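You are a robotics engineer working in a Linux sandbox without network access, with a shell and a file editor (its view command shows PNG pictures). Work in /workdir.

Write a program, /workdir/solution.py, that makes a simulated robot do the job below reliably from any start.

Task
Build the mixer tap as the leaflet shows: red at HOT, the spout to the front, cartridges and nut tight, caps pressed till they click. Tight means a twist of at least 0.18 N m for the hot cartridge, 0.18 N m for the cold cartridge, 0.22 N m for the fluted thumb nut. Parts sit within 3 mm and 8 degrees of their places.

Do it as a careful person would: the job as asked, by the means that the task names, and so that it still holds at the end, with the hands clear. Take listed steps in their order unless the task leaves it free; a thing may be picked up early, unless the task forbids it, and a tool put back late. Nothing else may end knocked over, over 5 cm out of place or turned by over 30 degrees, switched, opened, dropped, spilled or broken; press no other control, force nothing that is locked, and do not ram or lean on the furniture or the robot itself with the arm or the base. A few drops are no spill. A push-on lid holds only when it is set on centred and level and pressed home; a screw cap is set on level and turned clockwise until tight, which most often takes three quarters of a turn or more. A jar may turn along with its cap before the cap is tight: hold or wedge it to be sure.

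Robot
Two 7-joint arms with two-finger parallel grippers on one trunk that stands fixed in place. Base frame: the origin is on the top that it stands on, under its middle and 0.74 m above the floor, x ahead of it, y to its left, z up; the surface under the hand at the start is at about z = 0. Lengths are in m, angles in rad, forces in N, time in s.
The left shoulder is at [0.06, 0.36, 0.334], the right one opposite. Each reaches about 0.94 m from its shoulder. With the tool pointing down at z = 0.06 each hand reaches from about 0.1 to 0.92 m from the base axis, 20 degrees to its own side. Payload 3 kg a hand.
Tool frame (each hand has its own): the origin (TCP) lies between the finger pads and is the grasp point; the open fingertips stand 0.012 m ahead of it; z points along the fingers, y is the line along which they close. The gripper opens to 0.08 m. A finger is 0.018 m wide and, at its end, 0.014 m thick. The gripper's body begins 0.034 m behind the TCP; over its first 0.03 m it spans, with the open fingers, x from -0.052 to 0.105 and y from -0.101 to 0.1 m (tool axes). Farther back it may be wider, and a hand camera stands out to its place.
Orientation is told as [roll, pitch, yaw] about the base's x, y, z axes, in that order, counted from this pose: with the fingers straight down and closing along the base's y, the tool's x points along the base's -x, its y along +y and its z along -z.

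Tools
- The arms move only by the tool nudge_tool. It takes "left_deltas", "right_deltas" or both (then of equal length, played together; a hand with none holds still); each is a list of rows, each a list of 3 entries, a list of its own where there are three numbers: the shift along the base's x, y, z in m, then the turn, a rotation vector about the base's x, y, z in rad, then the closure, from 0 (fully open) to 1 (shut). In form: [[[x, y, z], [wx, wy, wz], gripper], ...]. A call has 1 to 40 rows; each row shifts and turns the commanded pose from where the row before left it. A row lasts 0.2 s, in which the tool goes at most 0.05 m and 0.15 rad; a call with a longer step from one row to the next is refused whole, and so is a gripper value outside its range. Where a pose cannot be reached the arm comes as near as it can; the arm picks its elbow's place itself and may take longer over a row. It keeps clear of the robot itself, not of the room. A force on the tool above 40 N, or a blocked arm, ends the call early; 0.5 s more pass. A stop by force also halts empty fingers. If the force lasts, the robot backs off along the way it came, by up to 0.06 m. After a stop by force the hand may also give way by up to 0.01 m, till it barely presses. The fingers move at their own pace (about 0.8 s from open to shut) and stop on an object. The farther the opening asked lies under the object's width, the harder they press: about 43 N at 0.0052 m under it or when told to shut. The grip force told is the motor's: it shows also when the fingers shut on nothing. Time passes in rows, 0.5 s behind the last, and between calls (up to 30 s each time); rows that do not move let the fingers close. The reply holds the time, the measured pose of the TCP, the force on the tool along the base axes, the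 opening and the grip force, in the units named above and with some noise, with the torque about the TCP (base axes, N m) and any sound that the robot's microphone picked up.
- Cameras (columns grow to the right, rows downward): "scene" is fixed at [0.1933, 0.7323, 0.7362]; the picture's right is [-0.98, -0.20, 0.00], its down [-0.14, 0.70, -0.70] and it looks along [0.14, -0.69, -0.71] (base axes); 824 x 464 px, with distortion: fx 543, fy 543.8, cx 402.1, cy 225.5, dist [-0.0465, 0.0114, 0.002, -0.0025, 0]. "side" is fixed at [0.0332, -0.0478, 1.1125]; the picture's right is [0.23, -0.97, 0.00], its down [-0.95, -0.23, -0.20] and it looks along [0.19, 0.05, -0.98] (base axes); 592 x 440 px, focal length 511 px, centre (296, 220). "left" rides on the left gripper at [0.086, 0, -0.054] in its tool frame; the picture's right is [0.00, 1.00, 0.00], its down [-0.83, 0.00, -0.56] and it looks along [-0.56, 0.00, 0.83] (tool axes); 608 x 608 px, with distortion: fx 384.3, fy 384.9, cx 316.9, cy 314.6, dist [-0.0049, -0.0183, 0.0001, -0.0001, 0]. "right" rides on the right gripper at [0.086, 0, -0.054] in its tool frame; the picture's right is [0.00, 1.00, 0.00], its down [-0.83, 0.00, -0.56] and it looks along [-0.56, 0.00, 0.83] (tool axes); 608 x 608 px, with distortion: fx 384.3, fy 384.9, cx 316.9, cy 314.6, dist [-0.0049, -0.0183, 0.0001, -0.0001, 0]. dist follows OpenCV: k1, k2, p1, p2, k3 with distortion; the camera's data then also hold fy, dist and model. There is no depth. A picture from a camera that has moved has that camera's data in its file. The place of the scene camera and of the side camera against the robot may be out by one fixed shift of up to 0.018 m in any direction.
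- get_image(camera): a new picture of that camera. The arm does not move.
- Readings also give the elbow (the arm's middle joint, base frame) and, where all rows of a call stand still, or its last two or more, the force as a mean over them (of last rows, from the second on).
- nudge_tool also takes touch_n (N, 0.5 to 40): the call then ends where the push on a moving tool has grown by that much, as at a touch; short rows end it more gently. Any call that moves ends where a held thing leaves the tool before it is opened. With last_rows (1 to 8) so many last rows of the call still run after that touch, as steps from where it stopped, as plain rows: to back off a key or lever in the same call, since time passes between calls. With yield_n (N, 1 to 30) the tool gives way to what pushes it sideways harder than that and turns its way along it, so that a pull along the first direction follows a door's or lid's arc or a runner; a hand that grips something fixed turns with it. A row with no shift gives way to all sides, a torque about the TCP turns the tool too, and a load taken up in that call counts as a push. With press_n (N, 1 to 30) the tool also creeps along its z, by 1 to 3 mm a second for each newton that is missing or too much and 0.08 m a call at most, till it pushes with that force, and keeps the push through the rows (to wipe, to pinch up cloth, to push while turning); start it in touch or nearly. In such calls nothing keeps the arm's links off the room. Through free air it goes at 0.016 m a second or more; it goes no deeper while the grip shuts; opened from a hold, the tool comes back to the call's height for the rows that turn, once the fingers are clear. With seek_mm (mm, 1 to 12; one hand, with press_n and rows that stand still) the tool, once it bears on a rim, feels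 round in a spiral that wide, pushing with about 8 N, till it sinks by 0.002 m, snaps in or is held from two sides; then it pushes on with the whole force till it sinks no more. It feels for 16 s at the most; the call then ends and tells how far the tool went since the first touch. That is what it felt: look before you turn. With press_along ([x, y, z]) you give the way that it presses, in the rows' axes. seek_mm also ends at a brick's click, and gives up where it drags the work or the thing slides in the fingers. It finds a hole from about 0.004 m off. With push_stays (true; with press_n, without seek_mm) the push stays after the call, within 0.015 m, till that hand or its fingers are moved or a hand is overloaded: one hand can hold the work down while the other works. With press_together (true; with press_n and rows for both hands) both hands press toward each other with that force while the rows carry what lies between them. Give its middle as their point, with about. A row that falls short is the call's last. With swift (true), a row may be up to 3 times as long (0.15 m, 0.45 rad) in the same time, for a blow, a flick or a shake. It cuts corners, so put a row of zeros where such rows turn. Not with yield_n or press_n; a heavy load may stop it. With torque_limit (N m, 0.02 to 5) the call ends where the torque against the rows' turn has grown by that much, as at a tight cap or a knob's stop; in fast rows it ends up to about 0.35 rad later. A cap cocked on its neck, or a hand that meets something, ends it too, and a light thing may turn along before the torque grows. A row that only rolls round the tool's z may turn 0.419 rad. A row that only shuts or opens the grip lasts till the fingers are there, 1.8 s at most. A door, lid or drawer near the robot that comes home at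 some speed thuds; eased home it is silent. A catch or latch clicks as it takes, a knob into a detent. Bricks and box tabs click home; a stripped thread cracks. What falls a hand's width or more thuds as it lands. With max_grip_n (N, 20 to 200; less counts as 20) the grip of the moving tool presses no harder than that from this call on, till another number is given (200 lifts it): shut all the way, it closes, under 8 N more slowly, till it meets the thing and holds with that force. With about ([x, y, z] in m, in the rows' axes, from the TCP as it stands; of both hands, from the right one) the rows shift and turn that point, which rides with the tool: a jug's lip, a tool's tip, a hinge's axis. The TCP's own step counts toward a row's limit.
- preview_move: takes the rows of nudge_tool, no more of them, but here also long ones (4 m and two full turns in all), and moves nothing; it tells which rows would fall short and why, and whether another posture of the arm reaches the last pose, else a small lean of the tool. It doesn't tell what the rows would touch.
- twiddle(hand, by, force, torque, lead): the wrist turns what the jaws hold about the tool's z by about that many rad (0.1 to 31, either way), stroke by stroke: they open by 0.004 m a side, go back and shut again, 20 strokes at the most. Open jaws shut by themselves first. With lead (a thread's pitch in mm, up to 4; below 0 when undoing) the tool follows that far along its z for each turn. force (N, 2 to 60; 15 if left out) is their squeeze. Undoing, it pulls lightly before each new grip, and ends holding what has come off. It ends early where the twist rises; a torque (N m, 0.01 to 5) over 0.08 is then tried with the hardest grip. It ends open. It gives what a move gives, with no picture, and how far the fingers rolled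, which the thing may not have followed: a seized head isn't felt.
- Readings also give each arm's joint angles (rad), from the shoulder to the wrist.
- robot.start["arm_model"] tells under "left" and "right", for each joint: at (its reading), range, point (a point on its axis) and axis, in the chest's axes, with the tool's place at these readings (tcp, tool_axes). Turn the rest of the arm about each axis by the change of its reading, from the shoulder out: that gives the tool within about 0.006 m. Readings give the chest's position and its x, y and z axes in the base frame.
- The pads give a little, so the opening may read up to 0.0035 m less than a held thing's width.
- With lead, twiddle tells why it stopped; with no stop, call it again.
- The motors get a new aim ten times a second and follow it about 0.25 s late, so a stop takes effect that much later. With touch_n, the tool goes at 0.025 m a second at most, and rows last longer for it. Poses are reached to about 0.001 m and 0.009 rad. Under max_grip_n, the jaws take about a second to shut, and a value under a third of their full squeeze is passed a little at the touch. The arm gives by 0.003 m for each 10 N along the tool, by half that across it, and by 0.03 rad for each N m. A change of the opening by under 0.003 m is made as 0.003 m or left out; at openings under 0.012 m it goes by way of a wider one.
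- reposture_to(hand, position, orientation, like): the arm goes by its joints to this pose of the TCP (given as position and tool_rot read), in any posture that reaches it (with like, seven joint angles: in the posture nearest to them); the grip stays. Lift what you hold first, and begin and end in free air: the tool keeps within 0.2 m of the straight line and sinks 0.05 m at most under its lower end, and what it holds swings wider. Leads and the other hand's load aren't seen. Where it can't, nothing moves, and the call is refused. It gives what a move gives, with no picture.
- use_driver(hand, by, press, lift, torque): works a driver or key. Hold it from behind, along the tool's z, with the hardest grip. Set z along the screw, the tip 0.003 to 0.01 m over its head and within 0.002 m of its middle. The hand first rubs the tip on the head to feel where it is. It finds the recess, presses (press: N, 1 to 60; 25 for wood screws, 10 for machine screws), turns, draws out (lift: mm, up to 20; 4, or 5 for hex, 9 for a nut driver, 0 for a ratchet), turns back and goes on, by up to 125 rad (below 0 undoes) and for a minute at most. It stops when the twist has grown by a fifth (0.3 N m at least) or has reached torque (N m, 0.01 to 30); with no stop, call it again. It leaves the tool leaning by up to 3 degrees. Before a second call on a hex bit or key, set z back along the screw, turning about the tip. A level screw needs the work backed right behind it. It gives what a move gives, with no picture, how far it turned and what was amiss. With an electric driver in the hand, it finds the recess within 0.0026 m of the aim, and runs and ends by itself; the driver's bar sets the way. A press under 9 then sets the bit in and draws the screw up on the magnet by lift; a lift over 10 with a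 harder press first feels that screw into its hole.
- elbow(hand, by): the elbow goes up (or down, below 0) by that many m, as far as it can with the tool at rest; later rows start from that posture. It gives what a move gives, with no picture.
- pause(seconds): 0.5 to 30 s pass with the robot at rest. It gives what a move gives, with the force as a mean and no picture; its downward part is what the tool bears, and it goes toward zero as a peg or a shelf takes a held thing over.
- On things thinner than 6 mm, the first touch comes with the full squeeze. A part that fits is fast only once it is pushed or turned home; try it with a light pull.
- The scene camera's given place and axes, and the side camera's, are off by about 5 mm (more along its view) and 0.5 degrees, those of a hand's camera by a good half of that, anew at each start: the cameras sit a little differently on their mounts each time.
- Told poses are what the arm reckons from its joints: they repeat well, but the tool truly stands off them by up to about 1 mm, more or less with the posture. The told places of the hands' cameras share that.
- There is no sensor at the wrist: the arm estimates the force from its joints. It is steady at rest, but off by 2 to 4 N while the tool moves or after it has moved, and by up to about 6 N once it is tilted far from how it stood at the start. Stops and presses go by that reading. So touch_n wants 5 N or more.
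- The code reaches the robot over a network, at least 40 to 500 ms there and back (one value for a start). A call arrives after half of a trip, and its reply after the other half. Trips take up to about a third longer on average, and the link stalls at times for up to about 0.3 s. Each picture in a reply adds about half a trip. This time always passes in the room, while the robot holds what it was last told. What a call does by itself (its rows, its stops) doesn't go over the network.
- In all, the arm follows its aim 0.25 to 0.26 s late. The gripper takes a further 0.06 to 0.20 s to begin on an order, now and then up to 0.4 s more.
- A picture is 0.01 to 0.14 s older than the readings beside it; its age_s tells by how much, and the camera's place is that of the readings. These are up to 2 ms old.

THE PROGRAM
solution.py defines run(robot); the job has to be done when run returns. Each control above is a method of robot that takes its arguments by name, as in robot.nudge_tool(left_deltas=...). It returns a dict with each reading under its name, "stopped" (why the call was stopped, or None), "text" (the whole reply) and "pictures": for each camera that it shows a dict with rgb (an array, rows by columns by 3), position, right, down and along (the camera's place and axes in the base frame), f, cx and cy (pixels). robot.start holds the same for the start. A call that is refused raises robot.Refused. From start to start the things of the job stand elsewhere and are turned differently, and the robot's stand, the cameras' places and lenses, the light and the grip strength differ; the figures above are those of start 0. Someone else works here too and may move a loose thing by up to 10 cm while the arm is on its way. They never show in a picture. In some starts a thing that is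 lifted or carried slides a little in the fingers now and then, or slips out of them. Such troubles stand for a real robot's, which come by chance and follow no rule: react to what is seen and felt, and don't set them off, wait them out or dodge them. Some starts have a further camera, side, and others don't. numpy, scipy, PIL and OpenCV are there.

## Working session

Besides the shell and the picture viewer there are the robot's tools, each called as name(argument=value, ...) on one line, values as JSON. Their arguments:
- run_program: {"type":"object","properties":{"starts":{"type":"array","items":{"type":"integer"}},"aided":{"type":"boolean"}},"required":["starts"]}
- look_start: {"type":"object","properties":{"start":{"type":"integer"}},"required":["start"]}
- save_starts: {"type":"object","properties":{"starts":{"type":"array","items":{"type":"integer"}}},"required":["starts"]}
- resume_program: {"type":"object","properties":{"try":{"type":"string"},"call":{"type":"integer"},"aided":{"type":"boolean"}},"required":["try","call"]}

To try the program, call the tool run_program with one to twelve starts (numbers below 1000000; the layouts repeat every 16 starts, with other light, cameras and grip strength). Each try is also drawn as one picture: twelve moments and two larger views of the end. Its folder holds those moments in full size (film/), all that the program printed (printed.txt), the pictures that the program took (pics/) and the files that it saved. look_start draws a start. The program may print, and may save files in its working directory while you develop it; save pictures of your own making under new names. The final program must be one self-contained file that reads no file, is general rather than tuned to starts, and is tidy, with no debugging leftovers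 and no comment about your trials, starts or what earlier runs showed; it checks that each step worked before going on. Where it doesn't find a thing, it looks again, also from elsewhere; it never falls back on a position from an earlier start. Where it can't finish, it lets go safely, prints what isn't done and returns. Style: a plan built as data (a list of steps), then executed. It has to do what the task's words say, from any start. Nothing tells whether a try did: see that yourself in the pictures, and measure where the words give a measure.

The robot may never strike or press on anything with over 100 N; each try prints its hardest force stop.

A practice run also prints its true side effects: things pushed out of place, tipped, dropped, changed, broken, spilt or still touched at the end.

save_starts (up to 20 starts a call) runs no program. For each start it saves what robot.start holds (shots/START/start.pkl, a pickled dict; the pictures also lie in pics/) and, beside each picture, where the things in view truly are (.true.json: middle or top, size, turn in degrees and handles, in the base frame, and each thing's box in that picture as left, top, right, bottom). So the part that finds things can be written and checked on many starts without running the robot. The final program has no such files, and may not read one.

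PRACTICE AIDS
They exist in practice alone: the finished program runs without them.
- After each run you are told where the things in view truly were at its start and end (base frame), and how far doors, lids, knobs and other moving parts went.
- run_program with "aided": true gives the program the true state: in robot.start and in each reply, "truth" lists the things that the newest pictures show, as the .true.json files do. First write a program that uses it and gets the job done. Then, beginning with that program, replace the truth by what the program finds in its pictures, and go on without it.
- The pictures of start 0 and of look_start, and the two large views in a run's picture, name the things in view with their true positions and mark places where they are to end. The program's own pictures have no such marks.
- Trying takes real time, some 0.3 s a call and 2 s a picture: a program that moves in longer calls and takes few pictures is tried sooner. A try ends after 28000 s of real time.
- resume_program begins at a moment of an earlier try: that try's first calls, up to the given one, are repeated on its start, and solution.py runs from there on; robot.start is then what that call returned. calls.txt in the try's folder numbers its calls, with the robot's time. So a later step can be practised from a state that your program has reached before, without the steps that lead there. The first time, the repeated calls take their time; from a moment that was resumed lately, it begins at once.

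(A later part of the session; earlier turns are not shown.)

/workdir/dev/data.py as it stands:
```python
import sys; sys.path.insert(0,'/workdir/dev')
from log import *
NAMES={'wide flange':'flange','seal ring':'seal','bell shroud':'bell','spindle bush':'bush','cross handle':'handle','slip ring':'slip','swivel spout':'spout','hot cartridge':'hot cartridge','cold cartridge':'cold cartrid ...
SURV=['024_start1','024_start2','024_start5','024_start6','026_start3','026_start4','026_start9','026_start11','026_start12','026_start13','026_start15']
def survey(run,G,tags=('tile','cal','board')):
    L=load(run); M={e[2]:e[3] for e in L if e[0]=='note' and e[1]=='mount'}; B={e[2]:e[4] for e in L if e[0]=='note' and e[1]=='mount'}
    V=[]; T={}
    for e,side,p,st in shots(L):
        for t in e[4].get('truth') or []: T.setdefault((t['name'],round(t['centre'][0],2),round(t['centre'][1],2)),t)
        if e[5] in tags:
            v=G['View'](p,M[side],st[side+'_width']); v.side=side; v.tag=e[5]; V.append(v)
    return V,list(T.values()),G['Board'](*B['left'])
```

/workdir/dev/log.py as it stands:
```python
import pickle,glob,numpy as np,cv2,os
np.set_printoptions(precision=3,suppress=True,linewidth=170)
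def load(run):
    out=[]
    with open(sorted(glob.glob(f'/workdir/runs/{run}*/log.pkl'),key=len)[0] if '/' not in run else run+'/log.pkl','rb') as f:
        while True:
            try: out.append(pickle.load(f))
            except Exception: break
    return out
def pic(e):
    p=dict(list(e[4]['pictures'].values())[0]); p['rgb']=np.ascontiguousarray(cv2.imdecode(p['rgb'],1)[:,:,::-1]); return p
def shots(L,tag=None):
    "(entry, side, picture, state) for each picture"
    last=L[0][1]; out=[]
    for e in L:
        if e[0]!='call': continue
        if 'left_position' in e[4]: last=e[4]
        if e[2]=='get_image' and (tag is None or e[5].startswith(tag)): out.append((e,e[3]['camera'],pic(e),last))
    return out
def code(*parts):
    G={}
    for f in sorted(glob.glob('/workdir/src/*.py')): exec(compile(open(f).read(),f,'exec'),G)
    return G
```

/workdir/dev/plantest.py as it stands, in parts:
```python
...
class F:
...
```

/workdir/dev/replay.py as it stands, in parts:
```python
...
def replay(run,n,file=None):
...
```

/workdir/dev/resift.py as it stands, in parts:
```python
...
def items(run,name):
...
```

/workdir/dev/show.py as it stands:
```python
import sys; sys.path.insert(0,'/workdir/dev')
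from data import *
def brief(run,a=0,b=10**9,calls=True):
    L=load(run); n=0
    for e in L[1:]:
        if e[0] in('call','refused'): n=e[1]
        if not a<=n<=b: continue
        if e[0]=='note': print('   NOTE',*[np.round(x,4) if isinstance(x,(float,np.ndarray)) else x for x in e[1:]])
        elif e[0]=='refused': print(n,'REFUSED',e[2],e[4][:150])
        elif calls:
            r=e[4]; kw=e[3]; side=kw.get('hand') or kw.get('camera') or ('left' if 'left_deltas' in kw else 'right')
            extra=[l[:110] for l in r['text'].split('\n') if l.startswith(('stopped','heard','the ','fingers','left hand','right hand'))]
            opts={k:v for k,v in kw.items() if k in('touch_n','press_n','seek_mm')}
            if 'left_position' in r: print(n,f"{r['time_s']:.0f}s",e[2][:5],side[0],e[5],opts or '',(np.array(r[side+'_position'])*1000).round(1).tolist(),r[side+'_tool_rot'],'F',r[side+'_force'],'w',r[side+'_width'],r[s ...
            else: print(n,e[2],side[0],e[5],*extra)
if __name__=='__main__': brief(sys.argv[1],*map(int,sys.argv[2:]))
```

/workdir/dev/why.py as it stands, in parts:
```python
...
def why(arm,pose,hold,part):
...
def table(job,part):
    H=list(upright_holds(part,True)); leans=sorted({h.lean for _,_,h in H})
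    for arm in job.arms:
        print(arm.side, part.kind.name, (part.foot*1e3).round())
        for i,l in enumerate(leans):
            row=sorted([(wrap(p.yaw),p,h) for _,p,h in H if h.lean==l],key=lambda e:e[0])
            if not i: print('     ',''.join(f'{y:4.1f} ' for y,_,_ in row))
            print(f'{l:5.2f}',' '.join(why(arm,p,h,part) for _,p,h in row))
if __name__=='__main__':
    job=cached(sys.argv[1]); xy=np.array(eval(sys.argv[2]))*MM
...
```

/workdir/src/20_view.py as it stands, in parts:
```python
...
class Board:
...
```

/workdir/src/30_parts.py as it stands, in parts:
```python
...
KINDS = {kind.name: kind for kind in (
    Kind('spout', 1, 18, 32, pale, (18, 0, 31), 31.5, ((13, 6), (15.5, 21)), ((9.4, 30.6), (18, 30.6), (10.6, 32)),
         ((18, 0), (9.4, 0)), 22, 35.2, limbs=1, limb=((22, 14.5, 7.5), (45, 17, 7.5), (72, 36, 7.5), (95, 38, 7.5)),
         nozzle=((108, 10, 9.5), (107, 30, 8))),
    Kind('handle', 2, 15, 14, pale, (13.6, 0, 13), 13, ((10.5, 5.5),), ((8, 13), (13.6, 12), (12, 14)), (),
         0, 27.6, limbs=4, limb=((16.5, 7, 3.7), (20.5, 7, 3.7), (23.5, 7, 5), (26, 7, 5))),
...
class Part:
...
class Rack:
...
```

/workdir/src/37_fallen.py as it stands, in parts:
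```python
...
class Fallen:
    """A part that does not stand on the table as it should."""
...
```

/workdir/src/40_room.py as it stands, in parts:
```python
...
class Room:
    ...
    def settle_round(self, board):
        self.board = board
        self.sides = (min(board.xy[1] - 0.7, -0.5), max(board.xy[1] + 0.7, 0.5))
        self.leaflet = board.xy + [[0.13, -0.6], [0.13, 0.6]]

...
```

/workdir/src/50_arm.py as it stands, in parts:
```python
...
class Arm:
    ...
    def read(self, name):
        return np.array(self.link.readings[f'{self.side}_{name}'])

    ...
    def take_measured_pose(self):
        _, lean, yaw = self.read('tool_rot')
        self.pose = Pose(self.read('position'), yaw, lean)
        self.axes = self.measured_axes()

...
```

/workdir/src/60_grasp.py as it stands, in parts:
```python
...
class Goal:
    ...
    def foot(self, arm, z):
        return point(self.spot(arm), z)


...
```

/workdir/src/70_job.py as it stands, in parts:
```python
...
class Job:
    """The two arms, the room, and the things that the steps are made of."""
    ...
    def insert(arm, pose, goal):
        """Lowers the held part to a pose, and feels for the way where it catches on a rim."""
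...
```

```bash
cd /workdir && export OMP_NUM_THREADS=1; cat >> dev/why.py <<'E'
def snapshot(run,n):
    "the room of a run as it stood at call n, rebuilt with the present code"
    f=f'/workdir/tmp/snap_{run}_{n}.pkl'
    if not os.path.exists(f):
        from replay import replay
        j,g=replay(run,n); r=j.room
        pl=lambda p:(p.kind.name,p.foot,p.yaw,p.score) if type(p).__name__=='Part' else (p.kind.name,{k:getattr(p,k) for k in p.__dataclass_fields__ if k!='kind'})
        pickle.dump(((r.board.xy,r.board.yaw),r.leaflet,[pl(p) for p in r.parts],[(k.xy,k.yaw) for k in r.racks],{k:pl(p) for k,p in r.fitted.items()},load(run)[0][1],{k:v for k,v in j.link.readings.items() if k!='pictures'},[a.side for a in j.arms]),open(f,'wb'))
    b,leaf,parts,racks,fitted,start,readings,order=pickle.load(open(f,'rb')); fk=F(); fk.start=start
    job=Job(fk); B=Board(*b); job.room.settle_round(B); job.room.leaflet=leaf; job.link.readings=readings
    job.arms.sort(key=lambda a:order.index(a.side))
    for a in job.arms: a.board=B; a.take_measured_pose()
    mk=lambda p:Part(KINDS[p[0]],*p[1:]) if len(p)>2 else Fallen(KINDS[p[0]],**p[1])
    job.room.parts=[mk(p) for p in parts]; job.room.racks=[Rack(*k) for k in racks]; job.room.fitted={k:mk(p) for k,p in fitted.items()}
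    return job
E
python - <<'E'
import re
s=open('/workdir/dev/why.py').read()
i=s.index("if __name__"); j=s.index("def snapshot")
open('/workdir/dev/why.py','w').write(s[:i]+s[j:]+s[i:j])
E
cat > tmp/q6.py <<'E'
import sys,re; sys.path.insert(0,'dev')
from why import *
job=snapshot('039_start5',298)
for p in job.room.parts: print(p.kind.name,(p.foot*1e3).round(),type(p).__name__)
print(job.room.racks)
part=min(job.room.parts,key=lambda p:norm(p.foot[:2]-[.184,.317]))
table(job,part)
job.room.parts=[p for p in job.room.parts if p.kind.name!='spout']
table(job,part)
E
time python tmp/q6.py
```

```text
While trying to set the bell on the cold seat: the bell is not where it was.
slip ring [ 235. -188.   24.] Part
slip ring [195. 406.  24.] Part
handle [111. -23.   0.] Part
handle [188. 624.   0.] Part
bush [183. 318.   0.] Part
red cap [465. 430.   0.] Part
blue cap [394. -48.   0.] Part
nut [252.  58.   0.] Part
spout [278. 225.   0.] Part
[Rack(xy=array([ 0.24 , -0.135]), yaw=np.float64(1.5184364492350666)), Rack(xy=array([0.186, 0.46 ]), yaw=np.float64(1.7278759594743862))]
right bush [183. 318.   0.]
      -3.1 -2.9 -2.6 -2.4 -2.1 -1.8 -1.6 -1.3 -1.0 -0.8 -0.5 -0.3  0.0  0.3  0.5  0.8  1.0  1.3  1.6  1.8  2.1  2.4  2.6  2.9 
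 0.00 L-49 L-49 L-49 T-58 T-63 T-60 T-63 L-49 L-49 T-56 T-68 T-65 T-66 L-49 L-49 T-58 T-63 T-60 T-63 L-49 L-49 L-49 L-49 L-49
 0.20 L-75 L-74 L-69 T-66 T-63 T-61  obj  obj  obj  obj T-51 T-51 T-51 T-41 L-41  obj  obj  obj T-68 T-56 L-54 L-62 L-69 L-74
 0.35 L-72 L-69 L-61 T-70 T-63  obj  obj  obj  obj  obj  obj  obj  obj  obj  obj  obj  obj  obj T-68 T-63 L-45 T-55 L-62 L-69
 0.50 T-70 T-48 T-63 T-72 T-63  obj  obj  obj  obj  obj  obj  obj  obj  obj  obj  obj  obj  obj    .    . T-51 T-63 T-62 T-63
 0.65 T-68 T-56 T-72 T-74 T-63  obj  obj  obj  obj  obj  obj  obj  obj  obj  obj  obj  obj  obj  obj  obj    .    . L-66 T-66
 0.80 T-72 T-63 T-78 T-74 T-63  obj  obj  obj  obj  obj  obj  obj  obj  obj  obj  obj  obj  obj  obj  obj  obj  obj  obj T-69
 0.92 T-78 T-72 T-85  wri T-63  obj  obj  obj  obj  obj  obj  obj  obj  obj  obj  obj  obj  obj  obj  obj  obj  obj  obj T-79
left bush [183. 318.   0.]
      -3.1 -2.9 -2.6 -2.4 -2.1 -1.8 -1.6 -1.3 -1.0 -0.8 -0.5 -0.3  0.0  0.3  0.5  0.8  1.0  1.3  1.6  1.8  2.1  2.4  2.6  2.9 
 0.00    .    .    .    .    .    .    .    .    .    .    .    .    .    .    .    .    .    .    .    .    .    .    .    .
 0.20    .    .    .    .    .    .  obj  obj  obj  obj    .    .    .    .    .  obj  obj  obj    .    .    .    .    .    .
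 0.35    .    .    .    .    .  obj  obj  obj  obj  obj  obj  obj  obj  obj  obj  obj  obj  obj    .    .    .    .    .    .
 0.50    .    .    .    .    .  obj  obj  obj  obj  obj  obj  obj  obj  obj  obj  obj  obj  obj    .    .    .    .    .    .
 0.65    .    .    .    .    .  obj  obj  obj  obj  obj  obj  obj  obj  obj  obj  obj  obj  obj  obj  obj    .    .    .    .
 0.80    .    .    .    .    .  obj  obj  obj  obj  obj  obj  obj  obj  obj  obj  obj  obj  obj  obj  obj  obj  obj  obj    .
 0.92    .    .    .    . T-63  obj  obj  obj  obj  obj  obj  obj  obj  obj  obj  obj  obj  obj  obj  obj  obj  obj  obj    .
right bush [183. 318.   0.]
      -3.1 -2.9 -2.6 -2.4 -2.1 -1.8 -1.6 -1.3 -1.0 -0.8 -0.5 -0.3  0.0  0.3  0.5  0.8  1.0  1.3  1.6  1.8  2.1  2.4  2.6  2.9 
 0.00 L-49 L-49 L-49 T-58 T-63 T-60 T-63 L-49 L-49 T-56 T-68 T-65 T-66 L-49 L-49 T-58 T-63 T-60 T-63 L-49 L-49 L-49 L-49 L-49
 0.20 L-75 L-74 L-69 T-66 T-63 T-61 T-57 T-37 P-37 T-51 T-51 T-51 T-51 T-41 L-41 T-49 T-61 T-61 T-68 T-56 L-54 L-62 L-69 L-74
 0.35 L-72 L-69 L-61 T-70 T-63 T-61 T-52 T-29 T-28 T-37 T-37 T-37 T-37 T-37 L-40 L-49 T-58 T-61 T-68 T-63 L-45 T-55 L-62 L-69
 0.50 T-70 T-48 T-63 T-72 T-63 T-60 T-45 T-20 T-24 T-24 T-24 T-24 T-24 L-26 L-36    .    .    .    .    . T-51 T-63 T-62 T-63
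 0.65 T-68 T-56 T-72 T-74 T-63 T-58 T-39 T-13 T-14 T-14 T-14 T-14 T-14 T-14    .    .  obj  obj  obj  obj    .    . L-66 T-66
 0.80 T-72 T-63 T-78 T-74 T-63 T-54 T-31 T-15  T-6  T-6  T-6  T-4  T-6  obj  obj  obj  obj  obj  obj  obj  obj  obj  obj T-69
 0.92 T-78 T-72 T-85  wri T-63    .    .  wri    .   T3  wri  wri   T5  obj  obj  obj  obj  obj  obj  obj  obj  obj  obj T-79
left bush [183. 318.   0.]
      -3.1 -2.9 -2.6 -2.4 -2.1 -1.8 -1.6 -1.3 -1.0 -0.8 -0.5 -0.3  0.0  0.3  0.5  0.8  1.0  1.3  1.6  1.8  2.1  2.4  2.6  2.9 
 0.00    .    .    .    .    .    .    .    .    .    .    .    .    .    .    .    .    .    .    .    .    .    .    .    .
 0.20    .    .    .    .    .    .    .    .    .    .    .    .    .    .    .    .    .    .    .    .    .    .    .    .
 0.35    .    .    .    .    .    .    .    .    .    .    .    .    .    .    .    .    .    .    .    .    .    .    .    .
 0.50    .    .    .    .    .    .    .    .    .    .    .    .    .    .    .    .    .    .    .    .    .    .    .    .
 0.65    .    .    .    .    .    .    . T-13 T-14 T-14 T-14 T-14 T-14 T-14 T-13 T-27  obj  obj  obj  obj    .    .    .    .
 0.80    .    .    .    .    . T-54 T-31 T-15  T-6  T-6  T-6  T-4  T-6  obj  obj  obj  obj  obj  obj  obj  obj  obj  obj    .
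 0.92    .    .    .    . T-63 T-50 T-26 T-11  T-3   T3  wri  wri   T5  obj  obj  obj  obj  obj  obj  obj  obj  obj  obj    .
real	0m51.239s
user	0m51.287s
sys	0m0.440s
```

```bash
cd /workdir && export OMP_NUM_THREADS=1; for r in 8 12 9; do echo == $r; python dev/notes.py 039_start$r | cut -c1-160 | grep -v "^[0-9]* \(in\|twiddle\|gauge\|press\|pinch\) " | grep -A14 "drop\|TROUBLE" | awk '!s[$2 $3 $4 $5 $6 $7 $8 $9]++' | tail -42; done; ls runs/039_start8
```

```text
== 8
258 drop cold cartridge 7 21
259 TROUBLE the cold cartridge slipped out of the right hand
272 sift cold cartridge 0.95>0.99 [229, -24, 26] t0 | true [229, -25, 28] t0
272 plan cold cartridge right [229, -24, 26] yaw -6.1 lean 0 
312 plan bell left [619, 401, 41] yaw -1.3 lean 0 
329 plan bell left [227, -285, 44] yaw -0.3 lean 0.65 
334 pre bell [227, -285, 0] [227, -288, 0] face 0.51 | true [227, -288, 22] t0
345 plan bush right [375, 294, 14] yaw -3.9 lean 0 
364 plan bush right [382, -79, 14] yaw -0.8 lean 0 
380 plan handle right [493, -153, 14] yaw -5.7 lean 0 
390 drop handle 14 36
391 TROUBLE the handle slipped out of the right hand
405 sift handle 1.08>1.04 [470, 26, 7] t0 | true [470, 26, 7] t0
405 plan handle left [470, 26, 14] yaw -3.7 lean 0 
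431 FORCE press handle ol passed its limit at 43 N (the reading
434 plan handle left [218, 554, 20] yaw -4.9 lean 0.5 
465 plan red cap left [475, 396, 14] yaw -5.2 lean 0 
491 plan blue cap left [389, -150, 14] yaw -3.9 lean 0 
521 plan slip ring left [235, 302, 39] yaw -0.4 lean 0.8 
538 plan spout right [250, 222, 34] yaw -4.1 lean 0 
549 drop spout 7 14
550 TROUBLE the spout slipped out of the right hand
564 sift spout 0.88>0.96 [271, 193, 18] t98 | true [232, 157, 15] t90
564 plan spout right [257, 204, 18] yaw 5.6 lean 0.0 ASIDE
591 sift spout 1.05>0.99 [296, -116, 16] t0 | true [322, -160, 23] t0
591 plan spout right [296, -116, 34] yaw -3.4 lean 0 
607 plan slip ring right [150, -114, 38] yaw 1.2 lean 0.35 
617 drop slip ring 21 24
618 TROUBLE the slip ring slipped out of the right hand
632 sift slip ring 0.82>0.61 [348, 80, 27] t0 
639 sift slip ring 0.66>0.55 [554, -7, 14] t66 
645 sift slip ring 0.65>0.64 [553, -55, 15] t62 
652 sift slip ring 0.82>0.63 [348, 80, 27] t0 
658 felt slip ring None
685 sift slip ring 0.37>0.53 [370, 121, 79] t0 
691 sift slip ring 0.35>0.63 [348, 79, 27] t0 
697 sift slip ring 0.27>0.66 [556, 156, 14] t63 
721 sift slip ring 0.32>0.61 [348, 79, 26] t0 
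727 sift slip ring 0.29>0.53 [371, 122, 79] t0 
737 TROUBLE the nut slipped out of the left hand
752 sift nut 0.98>0.94 [264, 37, 8] t0 
772 TROUBLE no hand can get at the slip ring
== 12
127 drop seal 11 40
128 TROUBLE the seal slipped out of the left hand
141 sift seal 1.13>0.88 [308, 498, 3] t0 | true [307, 498, 3] t0
141 plan seal left [308, 498, 14] yaw -3.9 lean 0 
178 plan hot cartridge left [183, 539, 35] yaw 1.3 lean 0.5 
219 plan cold cartridge left [189, 64, 32] yaw -1.3 lean 0 
225 pre cold cartridge [189, 64, 6] [188, 68, 6] face 0.79 | true [188, 68, 34] t0
261 plan bell left [477, 617, 43] yaw -2.6 lean 0.2 
272 drop bell 24 28
273 TROUBLE the bell slipped out of the left hand
287 sift bell 0.57>0.38 [390, 217, 80] t42 | true [303, 12, 22] t0
293 sift bell 0.55>0.42 [378, 308, 43] t111 | true [303, 12, 22] t0
299 sift bell 0.53>0.46 [379, 230, 42] t97 | true [303, 12, 22] t0
305 sift bell 0.58>0.42 [380, 296, 43] t88 | true [303, 12, 22] t0
311 sift bell 0.54>0.49 [405, 343, 50] t90 | true [365, 668, 21] t90
317 sift bell 0.53>0.48 [381, 313, 41] t87 | true [303, 12, 22] t0
324 felt bell None
344 plan bell left [303, 11, 43] yaw -0.8 lean 0.2 
354 TROUBLE the jaws did not close on the bell as they should
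360 plan bell right [399, -5, 41] yaw -0.3 lean 0 
377 TROUBLE no hand can get at the bell
== 9
734 sift blue cap 0.49>0.49 [326, -15, 23] t81 | true [370, 148, 99] t0
740 sift blue cap 0.37>0.36 [345, -21, 42] t90 | true [370, 148, 99] t0
746 sift blue cap 0.48>0.48 [327, -20, 21] t82 | true [370, 148, 99] t0
752 sift blue cap 0.36>0.37 [343, -25, 45] t79 | true [370, 148, 99] t0
776 sift blue cap 0.40>0.51 [326, -3, 24] t114 | true [370, 148, 99] t0
800 sift blue cap 0.31>0.53 [326, -2, 21] t81 | true [370, 148, 99] t0
807 sift blue cap 0.26>0.51 [327, -1, 21] t84 | true [370, 148, 99] t0
807 plan blue cap left [325, -21, 31] yaw 3.5 lean 0.65 ASIDE
831 sift blue cap 0.51>0.50 [327, -2, 21] t81 | true [370, 148, 99] t0
838 sift blue cap 0.50>0.50 [327, -21, 20] t84 | true [370, 148, 99] t0
844 sift blue cap 0.49>0.51 [326, -3, 21] t81 | true [370, 148, 99] t0
850 sift blue cap 0.39>0.32 [344, -22, 40] t90 | true [370, 148, 99] t0
874 sift blue cap 0.40>0.52 [325, -2, 21] t78 | true [370, 148, 99] t0
898 sift blue cap 0.29>0.52 [324, -10, 27] t82 | true [370, 148, 99] t0
905 sift blue cap 0.27>0.52 [326, -2, 21] t85 | true [370, 148, 99] t0
912 sift blue cap 0.24>0.52 [328, -20, 21] t63 | true [370, 148, 99] t0
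912 plan blue cap left [322, -5, 30] yaw 3.4 lean 0.92 ASIDE
937 sift blue cap 0.49>0.51 [326, -5, 25] t105 | true [370, 148, 99] t0
944 sift blue cap 0.48>0.50 [325, -11, 25] t79 | true [370, 148, 99] t0
951 sift blue cap 0.38>0.46 [333, 5, 21] t56 | true [370, 148, 99] t0
958 sift blue cap 0.49>0.49 [327, -21, 20] t80 | true [370, 148, 99] t0
982 sift blue cap 0.40>0.53 [323, -10, 27] t81 | true [370, 148, 99] t0
1006 sift blue cap 0.30>0.53 [326, -2, 21] t78 | true [370, 148, 99] t0
1013 sift blue cap 0.27>0.51 [327, -2, 21] t83 | true [370, 148, 99] t0
1020 sift blue cap 0.23>0.56 [328, -21, 22] t118 | true [370, 148, 99] t0
1020 plan blue cap left [325, -22, 31] yaw 3.4 lean 0.8 ASIDE
1044 sift blue cap 0.51>0.51 [323, -10, 27] t83 | true [370, 148, 99] t0
1051 sift blue cap 0.51>0.51 [327, -2, 20] t81 | true [370, 148, 99] t0
1057 sift blue cap 0.37>0.47 [341, 8, 36] t81 | true [370, 148, 99] t0
1064 sift blue cap 0.52>0.52 [325, -11, 26] t79 | true [370, 148, 99] t0
1088 sift blue cap 0.40>0.51 [325, -11, 24] t78 | true [370, 148, 99] t0
1112 sift blue cap 0.29>0.53 [326, -2, 22] t82 | true [370, 148, 99] t0
1118 sift blue cap 0.24>0.53 [327, -21, 22] t64 | true [370, 148, 99] t0
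1125 sift blue cap 0.22>0.49 [328, 3, 20] t90 | true [370, 148, 99] t0
1125 plan blue cap left [319, -14, 34] yaw 3.8 lean 0.35 ASIDE
1148 sift blue cap 0.50>0.50 [326, -15, 22] t81 | true [370, 148, 99] t0
1154 sift blue cap 0.50>0.49 [326, -13, 20] t82 | true [370, 148, 99] t0
1178 sift blue cap 0.41>0.53 [326, -2, 21] t80 | true [370, 148, 99] t0
1202 sift blue cap 0.29>0.51 [326, -11, 25] t75 | true [370, 148, 99] t0
1209 sift blue cap 0.26>0.52 [327, -2, 21] t81 | true [370, 148, 99] t0
1215 sift blue cap 0.26>0.49 [329, 5, 22] t117 | true [370, 148, 99] t0
1215 plan blue cap right [323, -13, 32] yaw 2.9 lean 0.8 ASIDE
calls.txt
film
film.png
log.pkl
pics
printed.txt
solution.py
```

```bash
cd /workdir && export OMP_NUM_THREADS=1; python dev/notes.py 039_start12 258 400 | cut -c1-170; cat src/37_fallen.py src/45_sift.py
```

```text
261 gauge cold cartridge 0.00010000000000000286
261 plan bell left [477, 617, 43] yaw -2.6 lean 0.2 
272 drop bell 24 28
273 TROUBLE the bell slipped out of the left hand
287 sift bell 0.57>0.38 [390, 217, 80] t42 | true [303, 12, 22] t0
293 sift bell 0.55>0.42 [378, 308, 43] t111 | true [303, 12, 22] t0
299 sift bell 0.53>0.46 [379, 230, 42] t97 | true [303, 12, 22] t0
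305 sift bell 0.58>0.42 [380, 296, 43] t88 | true [303, 12, 22] t0
311 sift bell 0.54>0.49 [405, 343, 50] t90 | true [365, 668, 21] t90
317 sift bell 0.53>0.48 [381, 313, 41] t87 | true [303, 12, 22] t0
324 felt bell None
344 plan bell left [303, 11, 43] yaw -0.8 lean 0.2 
354 TROUBLE the jaws did not close on the bell as they should
360 plan bell right [399, -5, 41] yaw -0.3 lean 0 
372 in bell 33.9/34.0
377 TROUBLE no hand can get at the bell
377 TROUBLE no hand can get at the bell
377 TROUBLE no hand can get at the bell
377 TROUBLE no hand can get at the bell
377 TROUBLE no hand can get at the bell
377 TROUBLE no hand can get at the bell
377 TROUBLE no hand can get at the bell
377 TROUBLE no hand can get at the bell
# ---------------------------------------------------------------- parts that lie anyhow

@dataclass(eq=False)
class Fallen:
    """A part that does not stand on the table as it should."""
    kind: Kind
    foot: np.ndarray
    axes: np.ndarray
    score: float = 0.0

    @property
    def middle(self):
        return self.foot + self.axes @ self.kind.middle

    @property
    def tilt(self):
        return np.arccos(np.clip(self.axes[2, 2], -1, 1))

    def settled(self):
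        """The same as an ordinary part, if it does stand on the table."""
        stands = self.tilt < 0.01 and self.foot[2] < 3 * MM
        return Part(self.kind, point(self.foot, 0), bearing(self.axes[:, 0])) if stands else self

    def moved(self, shift, rotation):
        return replace(self, foot=shift + rotation @ self.foot, axes=rotation @ self.axes)

    def on_edge(self):
        """A flat round part as it stands when it is let go nearly on its edge; None for any other."""
        kind = self.kind
        if kind.limbs or kind.height > kind.radius or abs(self.tilt - np.pi / 2) > 0.19:
            return None
        axes = turn(UP, bearing(self.axes[:, 2])) @ turn([0, 1, 0], np.pi / 2)
        return Fallen(kind, point(self.middle, kind.drum[0] * MM) - axes @ kind.middle, axes)

    def posts(self):
        kind = self.kind
        posts = [post(at, radius, at[2] + radius) for at, radius in zip(self.foot + kind.balls()[0] @ self.axes.T, kind.balls()[1])]
        for radius, low, high in np.multiply((kind.drum, *kind.brass), MM):
            ends = self.foot + np.outer([low, high], self.axes[:, 2])
            flat = radius * np.sin(self.tilt)
            inward = min(flat, (high - low) / 2) * self.axes[:, 2]
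            posts.append(post(ends[0] + inward, radius, ends[:, 2].max() + flat, ends[1] - inward))
        return posts


def drum_outline(drum, feet, axes, origin):
    """For many poses of a drum, points round its outline as seen from the origin, and the outward way at each.

    A radius below 0 stands for a hole.
    """
    radius, low, high = np.multiply(drum, MM, dtype=np.float32)
    axis = axes[:, None, :, 2]
    middle = feet[:, None] + axis * (low + high) / 2
    sight = unit(middle - origin)
    side = unit(np.cross(axis, sight) + 1e-6)
    up, deep = np.cross(sight, side), np.cross(axis, side)
    facing = dot(axis, sight)
    cosine, sine = heading(np.r_[(np.arange(12) + 0.5) * np.pi / 6, 0, 0, np.pi, np.pi]).T[:, :, None].astype(np.float32)
    ends = np.r_[np.sign(sine[:12, 0]), -0.5, 0.5, -0.5, 0.5][:, None].astype(np.float32) * np.sign(dot(axis, up))
    points = middle + radius * (cosine * side + sine * np.sign(facing) * deep) + ends * axis * (high - low) / 2
    return points, unit((abs(facing) + 0.01) * cosine * side + sine * up)


def limb_outline(kind, feet, axes, origin):
    """The same for the limbs of a part."""
    core, along = kind.limb_points(0, 0)
    radius = norm(kind.limb_points(1, 0)[0] - core, axis=1)[::2, None].astype(np.float32)
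    core, along = (v[::2].astype(np.float32) @ axes.swapaxes(1, 2) for v in (core, along))
    aside = unit(np.cross(along, core + feet[:, None] - origin))
    return feet[:, None] + np.hstack([core + radius * aside, core - radius * aside]), np.hstack([aside, -aside])


def outlines(kind, feet, axes, origin):
    """The outlines of the pieces of a part, each with its tint."""
    origin = origin.astype(np.float32)
    drums = [kind.drum] + [(-kind.hole, *kind.drum[1:])] * bool(kind.hole)
    found = [(kind.tint, *drum_outline(drum, feet, axes, origin)) for drum in drums]
    found += [(golden, *drum_outline(drum, feet, axes, origin)) for drum in kind.brass[::2]]
    return found + ([(kind.tint, *limb_outline(kind, feet, axes, origin))] if kind.limbs else [])


def colour_fit(views, kind, feet, axes, blur):
    """For many poses of a part, how well its colours stand out along its outline, from -1 to 1."""
    total, weight = 0, 0
    for view in views:
        for tint, points, outward in outlines(kind, feet, axes, view.origin):
            on, off = (view.project(points + side * blur * outward) for side in (-1, 1))
            seen = sample(view.unhidden, (on + off) / 2)
            total += np.sum(seen * contrast(kind, *(sample(view.tinted(tint), pixels) for pixels in (on, off))), 1)
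            weight += np.sum(0.6 * seen + 0.4, 1)
    return total / weight


def rim_fit(views, kind, feet, axes):
    """For many poses of a part, how sharply the edges show that it turns to the camera, from 0 to 1."""
    rims = [(*rim, 1) for rim in kind.rims] + [(*rim, -1) for rim in kind.under or [(r, kind.height - h) for r, h in kind.rims]]
    ring = circle(20)
    radii, heights, ends = np.repeat(rims, len(ring), 0).T[..., None]
    ring, back = np.tile(ring, (len(rims), 1)), axes.swapaxes(1, 2)
    on_rims, radial = feet[:, None] + MM * (radii * ring + heights * UP) @ back, ring @ back
    total, weight = 0, 0
    for view in views:
        toward = unit(view.origin - on_rims)
        shown = (ends * dot(toward, back[:, None, 2]) > 0.15) | ((radii > 0.92 * kind.drum[0]) & (dot(toward, radial) > 0))
        edges = [(on_rims, np.cross(back[:, None, 2], radial), shown[..., 0])]
        edges += [(points, np.cross(outward, toward[:, :1]), 1) for _, points, outward in outlines(kind, feet, axes, view.origin)]
        for points, ways, shown in edges:
            across, along, seen = edge_slopes(view, points, ways)
            sharp = np.clip(across - along, 0, None)
            total += np.sum(shown * seen * sharp / (sharp + 0.03), 1)
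            weight += np.sum(shown * (0.6 * seen + 0.4), 1)
    return total / (weight + 10)


def fittest(middles, axes, scores, count, crowd, shift, spin):
    """The numbers of the best poses that differ by so much, with no more than a crowd of them at one place."""
    order, best = np.argsort(-scores), []
    while len(best) < count and len(order):
        best.append(order[0])
        apart = norm(middles[order] - middles[order[0]], axis=1)
        turned = np.sum(axes[order] * axes[order[0]], (1, 2)) < 1 + 2 * np.cos(spin)
        crowded = np.sum(norm(middles[best] - middles[order[0]], axis=1) < 0.02) >= crowd
        order = order[apart > 0.02 if crowded else (apart > shift) | turned]
    return best


def evolve(score, middles, axes, rounds, places, random):
    """Poses ever nearer to those that score best at some places: in each round the best breed others round them."""
    for parents, children, shift, spin in rounds:
        scores = np.concatenate([score(middles[i:i + 2000], axes[i:i + 2000]) for i in range(0, len(middles), 2000)])
        best = fittest(middles, axes, scores, parents, parents / places, 2 * shift, 2 * spin)
        sizes = np.sqrt(np.arange(children) / children)[:, None]
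        middles = np.vstack(middles[best, None] + shift * sizes * random.normal(size=(len(best), children, 3)))
        spins = Rotation.from_rotvec(np.vstack(spin * sizes * random.normal(size=(len(best), children, 3))))
        axes = spins.as_matrix() @ np.repeat(axes[best], children, 0)
        middles, axes = middles.astype(np.float32), axes.astype(np.float32)
    return middles, axes, scores[best]


# ---------------------------------------------------------------- finding a part that fell

class Ground:
    """How high the known things stand round a place: what a part that fell there may lie on."""

    def __init__(self, room, near, reach):
        self.area = area = Area(near[:2], reach, 1.5 * MM)
        self.heights = np.zeros(area.xy.shape[:2], np.float32)
        for *ends, radius, top in sorted(room.posts(), key=lambda solid: solid[5]):
            cells = np.rint((np.reshape(ends, (2, 2)) - area.xy[0, 0]) / area.step).astype(int)[:, ::-1].tolist()
            cv2.line(self.heights, *cells, float(top), int(2 * (radius - 2.5 * MM) / area.step))
        points = area.points(0.0)[..., None, :]
        self.open = (room.gap_to_furniture(points) > 0) & (gap_to_posts(points, trunk_posts(room.shoulders)) > 0)

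    def clearance(self, kind, feet, axes):
        """For many poses of a part, how far it is above what is under it."""
        core, hull = (kind.hull(share).astype(np.float32) @ axes.swapaxes(1, 2) + feet[:, None] for share in (0.75, 1))
        return np.minimum((core[..., 2] - self.area.value_at(self.heights, core[..., :2])).min(1), hull[..., 2].min(1))

    def tinted_places(self, views, kind):
        """The places round which all views that show them have much of a part's colour; the more, the less known."""
        size, shares = int(2 * kind.drum[0] * MM / self.area.step), []
        for view in views:
            pixels = view.project(self.area.points(self.heights + min(kind.drum[0], kind.height / 2) * MM))
            values, seen = sample(view.tinted(kind.tint), pixels), sample(view.unhidden, pixels)
            if seen.any():
                standing_out = contrast(kind, values, np.median(values[seen > 0])) > 0.7
                shares.append(np.where(seen > 0, cv2.blur(standing_out * seen, (size, size)), 2))
        least = np.min(shares + [np.full(self.heights.shape, 2)], 0)
        return self.area.xy[self.open & (least > 0.1) & (least < 2)]

    def strew(self, kind, places, random):
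        """Middles and axes of a part as it might have come to rest at each place."""
        count = len(places)
        tilts = random.choice([0, np.pi / 2, np.pi, np.nan], count, p=[0.15, 0.25, 0.05, 0.55])
        tilts = np.where(np.isnan(tilts), random.triangular(0, 0.4, np.pi, count), tilts) * random.choice([-1, 1], count)
        spins = random.normal(0, 0.2 if kind.limbs == 1 else np.pi, count)  # a long limb lies nearly level
        axes = Rotation.from_euler('zxz', np.c_[spins, tilts, random.uniform(-np.pi, np.pi, count)]).as_matrix()
        middles, axes = np.c_[places, np.zeros(count)].astype(np.float32), axes.astype(np.float32)
        middles[:, 2] -= self.clearance(kind, middles - apply(axes, kind.middle), axes)
        return middles, axes


def pose_score(views, kind, ground, blur, edges):
    """A function that tells how well poses of a part, by their middles and axes, fit the views and the ground."""
    blur *= np.clip(min(kind.drum[0], kind.height) / 4, 1.8, 5) * MM

    def score(middles, axes):
        feet, axes = (middles - apply(axes, kind.middle)).astype(np.float32), axes.astype(np.float32)
        clear = ground.clearance(kind, feet, axes) / MM
        sunk, upright = -clear - (12 if kind.brass else 2), axes[:, 2, 2]
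        unlikely = 0.03 * np.clip(np.maximum(sunk, clear - 8), 0, 30) + 0.04 * (upright < -0.6)
        unlikely += 0.15 * (kind.height < 0.5 * kind.radius) * (abs(upright) < 0.4)
        return 0.5 * colour_fit(views, kind, feet, axes, blur) + (edges and rim_fit(views, kind, feet, axes)) - unlikely
    return score


def locate(views, kind, ground):
    """The likeliest poses of a part that lies anyhow on the ground, the best first."""
    random = np.random.default_rng(len(views))
    places = ground.tinted_places(views, kind)
    if not len(places):
        return []
    strewn = [ground.strew(kind, random.choice(places, 5000), random) for _ in range(min(16, len(places) // 100 + 2))]
    middles, axes = (np.vstack(some) for some in zip(*strewn))
    middles, axes, _ = evolve(pose_score(views, kind, ground, 1, False), middles, axes,
                              [(200, 50, 3 * MM, 0.25), (90, 60, 2 * MM, 0.15)], 6, random)
    middles, axes, scores = evolve(pose_score(views, kind, ground, 0.7, True), middles, axes,
                                   [(40, 60, 1.5 * MM, 0.12), (20, 60, MM, 0.08), (4, 1, MM, 0)], 4, random)
    return [Fallen(kind, middle - some @ kind.middle, some, score) for middle, some, score in zip(middles, axes, scores)]


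def level_fit(score, kind, middle, axes, bare):
    """A part that stands or lies level with about this middle and these axes, where it scores best."""
    if bare:
        middle = point(middle, -((kind.hull() - kind.middle) @ axes[2]).min())
    shows_turn = bool(kind.limbs or abs(axes[2, 2]) < 0.5)
    best, value = search(lambda offsets: score(middle + offsets[:, :3], turn(UP, offsets[:, 3]) @ axes),
                         [3 * MM, 3 * MM, 4 * MM * (not bare), 0.05 * shows_turn], [MM, MM, MM, 0.05])
    axes = turn(UP, best[3]) @ axes
    return Fallen(kind, middle + best[:3] - axes @ kind.middle, axes, value)


def level_axes(kind, axes):
    """The attitudes near these axes in which a part rests on a level top."""
    if abs(axes[2, 2]) > 0.85:
        flips = (0, np.pi) if kind.under and kind.limbs != 1 and not kind.brass else (0,)
        return [turn(UP, bearing(axes[:, 0])) @ turn([1, 0, 0], flip) for flip in flips]
    rolls = abs(axes[2, 2]) < 0.25 and kind.height > kind.radius and not kind.limbs
    return [turn(UP, bearing(axes[:, 2])) @ turn([0, 1, 0], np.pi / 2)] * bool(rolls)


def inspect(views, guess, ground):
    """The pose of a part, fitted to close views, from a guess that may have it the wrong way round."""
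    kind, random = guess.kind, np.random.default_rng(len(views))
    middles, axes = ground.strew(kind, guess.middle[:2] + random.normal(0, 4 * MM, (8000, 2)), random)
    flipped = guess.axes @ Rotation.from_euler('zx', grid(np.arange(8) * np.pi / 4, [0, np.pi])).as_matrix()
    middles, axes = np.vstack([middles, np.tile(guess.middle, (16, 1))]), np.vstack([axes, flipped])
    middles, axes, _ = evolve(pose_score(views, kind, ground, 1, False), middles, axes, [(100, 50, 2 * MM, 0.15)], 1, random)
    rounds = [(50, 60, MM, 0.1), (24, 80, 0.7 * MM, 0.06), (10, 100, 0.4 * MM, 0.04), (4, 100, 0.2 * MM, 0.02), (1, 1, MM, 0)]
    score = pose_score(views, kind, ground, 0.6, True)
    (middle,), (axes,), (best,) = evolve(score, middles, axes, rounds, 1, random)
    if axes[2, 2] < 0 and not kind.under:
        axes = axes @ turn([1, 0, 0], np.pi)
    round_it = middle + (kind.hull(1.3 if abs(axes[2, 2]) > 0.85 else 1.0) - kind.middle) @ axes.T
    bare = not ground.area.value_at(ground.heights, round_it[:, :2]).any()
    fits = [level_fit(score, kind, middle, level, bare) for level in level_axes(kind, axes)]
    fits.append(Fallen(kind, middle - axes @ kind.middle, axes, best - (0.2 if bare else 0.04)))
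    part = max(fits, key=lambda part: part.score)
    under = np.median(ground.area.value_at(ground.heights, part.foot[:2] + kind.hull(0.75)[:, :2]))
    if part.tilt < 0.01 and abs(under - part.foot[2]) < 4 * MM:
        part.foot[2] = under
    return part
```

```bash
cd /workdir && export OMP_NUM_THREADS=1; cat > tmp/q7.py <<'E'
import sys,re; sys.path.insert(0,'dev')
from why import *
job=snapshot('039_start12',377)
for p in job.room.parts: print(p.kind.name,(p.foot*1e3).round(),type(p).__name__,round(p.score,2))
print(job.room.racks, job.room.board.xy, job.room.sides,job.room.leaflet)
E
time python tmp/q7.py;  python dev/show.py 039_start12 344 362 | cut -c1-200
```

```text
dropped seal; While trying to set the seal on the cold seat: the seal slipped out of the left hand.
DIVERGED at 150 preview_move nudge_tool
slip ring [204.  16.  24.] Part 0.99
slip ring [171. 490.  24.] Part 0.99
handle [378. 496.   0.] Part 0.99
hot cartridge [183. 539.   6.] Part 0.96
handle [225. -88.   0.] Part 0.99
cold cartridge [189.  64.   6.] Part 0.94
spout [240. 298.   0.] Part 0.93
bush [480. 425.   0.] Part 0.99
bell [303.  11.   0.] Part 0.99
bush [417. 106.   0.] Part 0.99
nut [240. 212.   0.] Part 0.99
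bell [477. 617.   0.] Part 0.99
blue cap [300. -74.   0.] Part 0.99
red cap [309. 554.   0.] Part 0.97
[Rack(xy=array([0.183, 0.539]), yaw=np.float64(1.308996938995747)), Rack(xy=array([0.189, 0.068]), yaw=np.float64(1.832595714594046))] [0.369 0.27 ] (-0.5, np.float64(0.9699840987725459)) [[ 0.589 -0.054]
 [ 0.516  0.356]]
344 get_image l tile
   NOTE plan bell left {'at': array([0.303, 0.011, 0.043]), 'yaw': np.float64(-0.7853981633974483), 'lean': 0.2} 0.061 0.0526 False
345 799s nudge l tile  [504.1, 732.1, 289.5] [-0.003, 0.499, 1.286] F [-1.2, 0.4, 0.8] w 0.0614 0.1
346 802s repos l tile  [403.4, 371.4, 254.5] [0.0, 0.351, 0.248] F [-0.3, 2.0, -0.1] w 0.0614 0.1
347 804s repos l tile  [302.7, 11.1, 160.1] [-0.002, 0.199, -0.785] F [-0.3, 0.8, 1.4] w 0.0614 0.1
348 preview_move l tile
349 807s nudge l tile {'touch_n': 8} [303.1, 11.0, 97.2] [0.002, 0.201, -0.787] F [-0.1, 0.6, 1.2] w 0.0614 0.1
350 get_image l pre bell
   NOTE pre bell [0.303 0.011 0.   ] 0.0 [0.303 0.012 0.   ] 0.0 0.4411 0.96
351 809s nudge l pre bell  [302.9, 11.9, 72.9] [0.002, 0.201, -0.787] F [-1.2, 0.7, 1.5] w 0.0614 0.1
352 811s nudge l pre bell {'touch_n': 6} [303.6, 11.6, 42.2] [0.0, 0.201, -0.787] F [-1.1, 1.0, 0.7] w 0.0614 0.1
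353 812s nudge l pre bell  [303.6, 11.6, 42.2] [0.002, 0.201, -0.787] F [-1.0, 1.0, 0.9] w 0.0 31.4
354 814s nudge l pre bell  [303.6, 11.6, 42.1] [0.002, 0.201, -0.787] F [-1.1, 1.0, 0.9] w 0.0614 0.0
   NOTE trouble set the bell on the hot seat the jaws did not close on the bell as they should
   NOTE step set the bell on the hot seat
355 815s nudge l pre bell  [303.3, 12.1, 97.0] [0.002, 0.201, -0.787] F [-1.8, -0.1, 0.7] w 0.0614 0.0
356 816s nudge l pre bell  [302.8, 10.9, 159.7] [0.0, 0.199, -0.787] F [-0.1, 0.0, -0.9] w 0.0614 0.0
357 818s repos l tile  [279.0, 20.8, 268.7] [0.002, 0.346, -0.361] F [0.4, 0.4, -0.3] w 0.0614 0.1
358 get_image l tile
359 820s repos l tile  [303.4, -8.6, 209.7] [0.0, 0.503, -1.56] F [-0.6, -0.3, 0.7] w 0.0614 0.1
360 get_image l tile
   NOTE plan bell right {'at': array([ 0.399, -0.005,  0.041]), 'yaw': np.float64(-0.2617993877991494), 'lean': 0} 0.061 0.0058 False
361 826s repos l tile  [331.5, 626.1, 653.7] [-0.003, 0.002, 0.778] F [0.2, -0.6, 0.9] w 0.0614 0.0
362 827s nudge r tile  [439.9, -360.1, 653.9] [0.002, 0.0, 0.003] F [-1.4, 1.9, -0.2] w 0.0606 0.0
real	0m27.459s
user	0m27.610s
sys	0m0.404s
```

```bash
cd /workdir && export OMP_NUM_THREADS=1; cat dev/data.py; sed -n 140,250p src/30_parts.py; cat src/35_edges.py
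```

```text
import sys; sys.path.insert(0,'/workdir/dev')
from log import *
NAMES={'wide flange':'flange','seal ring':'seal','bell shroud':'bell','spindle bush':'bush','cross handle':'handle','slip ring':'slip','swivel spout':'spout','hot cartridge':'hot cartridge','cold cartridge':'cold cartridge','index cap':'cap','fluted thumb nut':'nut'}
SURV=['024_start1','024_start2','024_start5','024_start6','026_start3','026_start4','026_start9','026_start11','026_start12','026_start13','026_start15']
def survey(run,G,tags=('tile','cal','board')):
    L=load(run); M={e[2]:e[3] for e in L if e[0]=='note' and e[1]=='mount'}; B={e[2]:e[4] for e in L if e[0]=='note' and e[1]=='mount'}
    V=[]; T={}
    for e,side,p,st in shots(L):
        for t in e[4].get('truth') or []: T.setdefault((t['name'],round(t['centre'][0],2),round(t['centre'][1],2)),t)
        if e[5] in tags:
            v=G['View'](p,M[side],st[side+'_width']); v.side=side; v.tag=e[5]; V.append(v)
    return V,list(T.values()),G['Board'](*B['left'])
def contrast(kind, on, off):
    """How well points on a part stand out from points off it, from -1 to 1."""
    return np.clip((on - off) / (0.3 if kind.tint is red else 0.15), -1, 1)


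def face_map(views, area, kind, foot):
    """For each place in the area, how much it looks like this kind's face; and whether any view shows it."""
    z, (rows, columns) = foot + kind.face * MM, area.xy.shape[:2]
    margin = int(np.max(kind.bands) * MM / area.step) + 1
    ways = heading(np.arange(16) * np.pi / 8 + 0.1) * MM / area.step
    total, weight = 0, 0
    for view in views:
        tones, seen = area.lay_out(view, z)
        values = np.pad(kind.tint(tones), margin)

        def ring(radius):
            return [values[i:i + rows, j:j + columns] for i, j in np.rint(margin + ways * radius).astype(int)]

        score = np.min([sum(contrast(kind, *pair) for pair in zip(ring(on), ring(off))) for on, off in kind.bands], 0)
        share = cv2.erode(seen.astype(np.uint8), np.ones((2 * margin - 3,) * 2)) * steepness(view, area.points(z))
        total, weight = total + share * score / len(ways), weight + share
    return total / (weight + 0.01), weight > 0.1


def limb_fit(views, kind, foot):
    """The turn at which limbs show best round a face, and how well they show."""
    yaws = np.arange(0, 2 * np.pi / kind.limbs, 0.02)
    turns = turn(UP, yaws).swapaxes(1, 2)
    middle, left, right = (kind.limb_points(aside, lift)[0] @ turns + foot for aside, lift in ((0, 0.5), (2, 0), (-2, 0)))
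    total, weight = 0, 0
    for view in views:
        on, *off = (kind.tint(sample(view.tones, view.project(points))) for points in (middle, left, right))
        share = (view.sees(left) & view.sees(right)) * steepness(view, middle)
        total, weight = total + np.sum(share * contrast(kind, on, np.maximum(*off)), 1), weight + share.sum(1)
    scores = total / (weight + 0.5)
    near_best = np.clip(scores - 0.8 * scores.max(), 0, None)
    return np.angle(near_best @ np.exp(1j * kind.limbs * yaws)) / kind.limbs, scores.max()


def spindle_shows(views, kind, foot):
    """How well a brass spindle shows over the middle of a coloured face."""
    tip = foot + UP * (kind.height - 2) * MM
    collar = foot + (8.5 * circle(8) + kind.face * UP) * MM
    scores = [np.median(contrast(kind, *(kind.tint(sample(view.tones, view.project(p))) for p in (collar, tip))))
              + np.clip(brown(sample(view.tones, view.project(tip))) / 0.1, -1, 0)
              for view in views if view.sees(tip)]
    return np.median(scores) if scores else 0.0


def candidates(views, area, kind, foot, allowed=True):
    """Places in the area that look like an upright part of this kind with its foot at that height."""
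    scores, _ = face_map(views, area, kind, foot)
    parts = []
    for score, xy in area.peaks(scores * allowed, 0.02, 40):
        if score > 0.55:
            part = Part(kind, point(xy, foot), score=score)
            if kind.limbs:
                part.yaw, shown = limb_fit(views, kind, part.foot)
                part.score = min(score, shown + 0.3)
            if kind.flats:
                part.score = min(score, spindle_shows(views, kind, part.foot) + 0.3)
            parts.append(part)
    return sorted(parts, key=lambda part: -part.score)


def blend(views, area, z, tint):
    """One tint on a level plane, from all views together."""
    total, weight = 0, 1e-9
    for view in views:
        tones, seen = area.lay_out(view, z)
        share = seen * steepness(view, area.points(z))
        total, weight = total + share * tint(tones), weight + share
    return total / weight


def find_racks(views, area, allowed):
    """The wooden racks, as oblongs of brown."""
    wood = np.where(allowed, np.clip(blend(views, area, RACK_TOP, brown) / 0.1, 0, 1), 0).astype(np.float32)
    offsets = span(0.09, area.step)
    yaws = np.arange(0, np.pi, np.pi / 60)
    scores = []
    for yaw in yaws:
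        along, across = abs(grid(offsets, offsets) @ heading(np.array([yaw, yaw + np.pi / 2])).T).T
        inside, near = (along < 0.075) & (across < 0.024), (along < 0.085) & (across < 0.034)
        edge = inside & ((along > 0.07) | (across > 0.015))
        kernel = edge / edge.sum() - (near & ~inside) / (near & ~inside).sum()
        scores.append(cv2.filter2D(wood, -1, kernel.reshape(len(offsets), -1)))
    best = np.argmax(scores, 0).astype(np.float32)
    return [Rack(xy, yaws[int(round(float(area.value_at(best, xy))))])
            for score, xy in area.peaks(np.max(scores, 0), 0.09, 2) if score > 0.55]


def find_leaflet(views, board):
    """The two ends of the foot of the leaflet, which stands behind the board; None where it doesn't show."""
    area = Area(board.xy + [0.25, 0], (0.17, 0.55), 2 * MM)
    paleness = blend(views, area, 0.0, lambda tones: tones[..., 0] + pale(tones))
    paper = (paleness > np.median(paleness[:40]) + 0.6).astype(np.uint8)
    paper = cv2.morphologyEx(paper, cv2.MORPH_CLOSE, np.ones((5, 5)))
    count, labels, stats, _ = cv2.connectedComponentsWithStats(paper)
    if count < 2 or stats[1:, cv2.CC_STAT_AREA].max() < 3000:
        return None
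    paper = labels == 1 + stats[1:, cv2.CC_STAT_AREA].argmax()
    columns = np.flatnonzero(paper.any(0))
    x, y = area.xy[paper.argmax(0)[columns], columns].T
    half = len(x) // 3
    slope = np.median((x[half:] - x[:-half]) / (y[half:] - y[:-half]))
    offset = np.median(x - slope * y)
    on_foot = y[x - slope * y - offset < 0.008]
    return np.array([[offset + slope * end, end] for end in (on_foot.min(), on_foot.max())], float)


# ---------------------------------------------------------------- measuring closely

def outline(kind, feet, axes, origin):
    """Points on the edges of a part, for many poses, as seen from the origin; and the way each edge runs."""
    ring = circle(40)
    back = axes.swapaxes(-1, -2)
    points = np.vstack([MM * (radius * ring + height * UP) for radius, height in kind.rims]) @ back + feet[:, None]
    ways = np.broadcast_to(np.tile(np.cross(UP, ring), (len(kind.rims), 1)) @ back, points.shape)
    if kind.limbs:
        core, along = kind.limb_points(0, 0)
        radius = norm(kind.limb_points(1, 0)[0] - core, axis=1)[:, None]
        core = core @ back + feet[:, None]
        along = np.broadcast_to(along @ back, core.shape)
        aside = np.cross(along, core - origin)
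        aside *= radius / norm(aside, axis=-1, keepdims=True)
        points, ways = np.hstack([points, core + aside, core - aside]), np.hstack([ways, along, along])
    return points, ways


def edge_slopes(view, points, ways):
    """How steeply the picture changes across and along edges at these points, and whether it shows them."""
    pixels = view.project(points)
    du, dv = np.split(unit(view.project(points + 0.2 * MM * ways) - pixels), 2, -1)
    by_u, by_v = (sample(slope, pixels) for slope in view.slopes)
    return norm(by_u * dv - by_v * du, axis=-1), norm(by_u * du + by_v * dv, axis=-1), sample(view.unhidden, pixels)


def edge_fit(view, kind, feet, axes):
    """For many poses of an upright part, how sharply the picture shows edges where the part has them."""
    across, _, seen = edge_slopes(view, *outline(kind, feet, axes, view.origin))
    return np.sum(seen * np.sqrt(across), -1) / (0.9 * seen.sum(-1) + 0.1 * seen.shape[-1])


def search(score, reaches, steps):
    """The offsets at which a score is highest, first on a grid and then ever more finely; and that score."""
    offsets, steps = grid(*map(span, reaches, steps)), np.array(steps, float)
    for _ in range(5):
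        scores = np.concatenate([score(some) for some in np.array_split(offsets, len(offsets) // 1000 + 1)])
        best, steps = offsets[scores.argmax()], steps / 2
        offsets = best + grid(*map(span, 2 * steps * (np.array(reaches) > 0), steps))
    return best, float(scores.max())


def refine(view, part, aside=0.0, height=0.0, yaw=0.0):
    """An upright part, moved and turned by up to so much to where its edges show best."""
    def score(offsets):
        return edge_fit(view, part.kind, part.foot + offsets[:, :3], turn(UP, part.yaw + offsets[:, 3]))

    reaches = [aside, aside, height, yaw * bool(part.kind.limbs)]
    best, sharpness = search(score, reaches, [0.5 * MM, 0.5 * MM, 0.7 * MM, 0.03])
    return Part(part.kind, part.foot + best[:3], part.yaw + best[3], sharpness)


def seal_sits(view, part):
    """Whether the brass ring of a seat shows all round, with black rubber round it."""
    ring = circle(24)
    tones = sample(view.tones, view.project(part.foot + MM * (np.multiply.outer([8, 9, 10, 11, 13.5], ring) + 4.2 * UP)))
    return (tones[:4, :, 0] - tones[:4, :, 2]).max(0).min() > 0.12 and np.median(-dark(tones[4])) < 0.92


def face_shows(view, part):
    """How well the upper face of a part stands out where it is taken to be, from -1 to 1."""
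    kind, ring = part.kind, circle(24)
    on, off = np.moveaxis(part.foot + MM * (np.multiply.outer(kind.bands, ring) + kind.face * UP), 1, 0)
    seen = view.sees(on) & view.sees(off)
    scores = contrast(kind, *(kind.tint(sample(view.tones, view.project(points))) for points in (on, off)))
    return float(np.min(np.sum(scores * seen, 1) / (seen.sum(1) + 1)))
```

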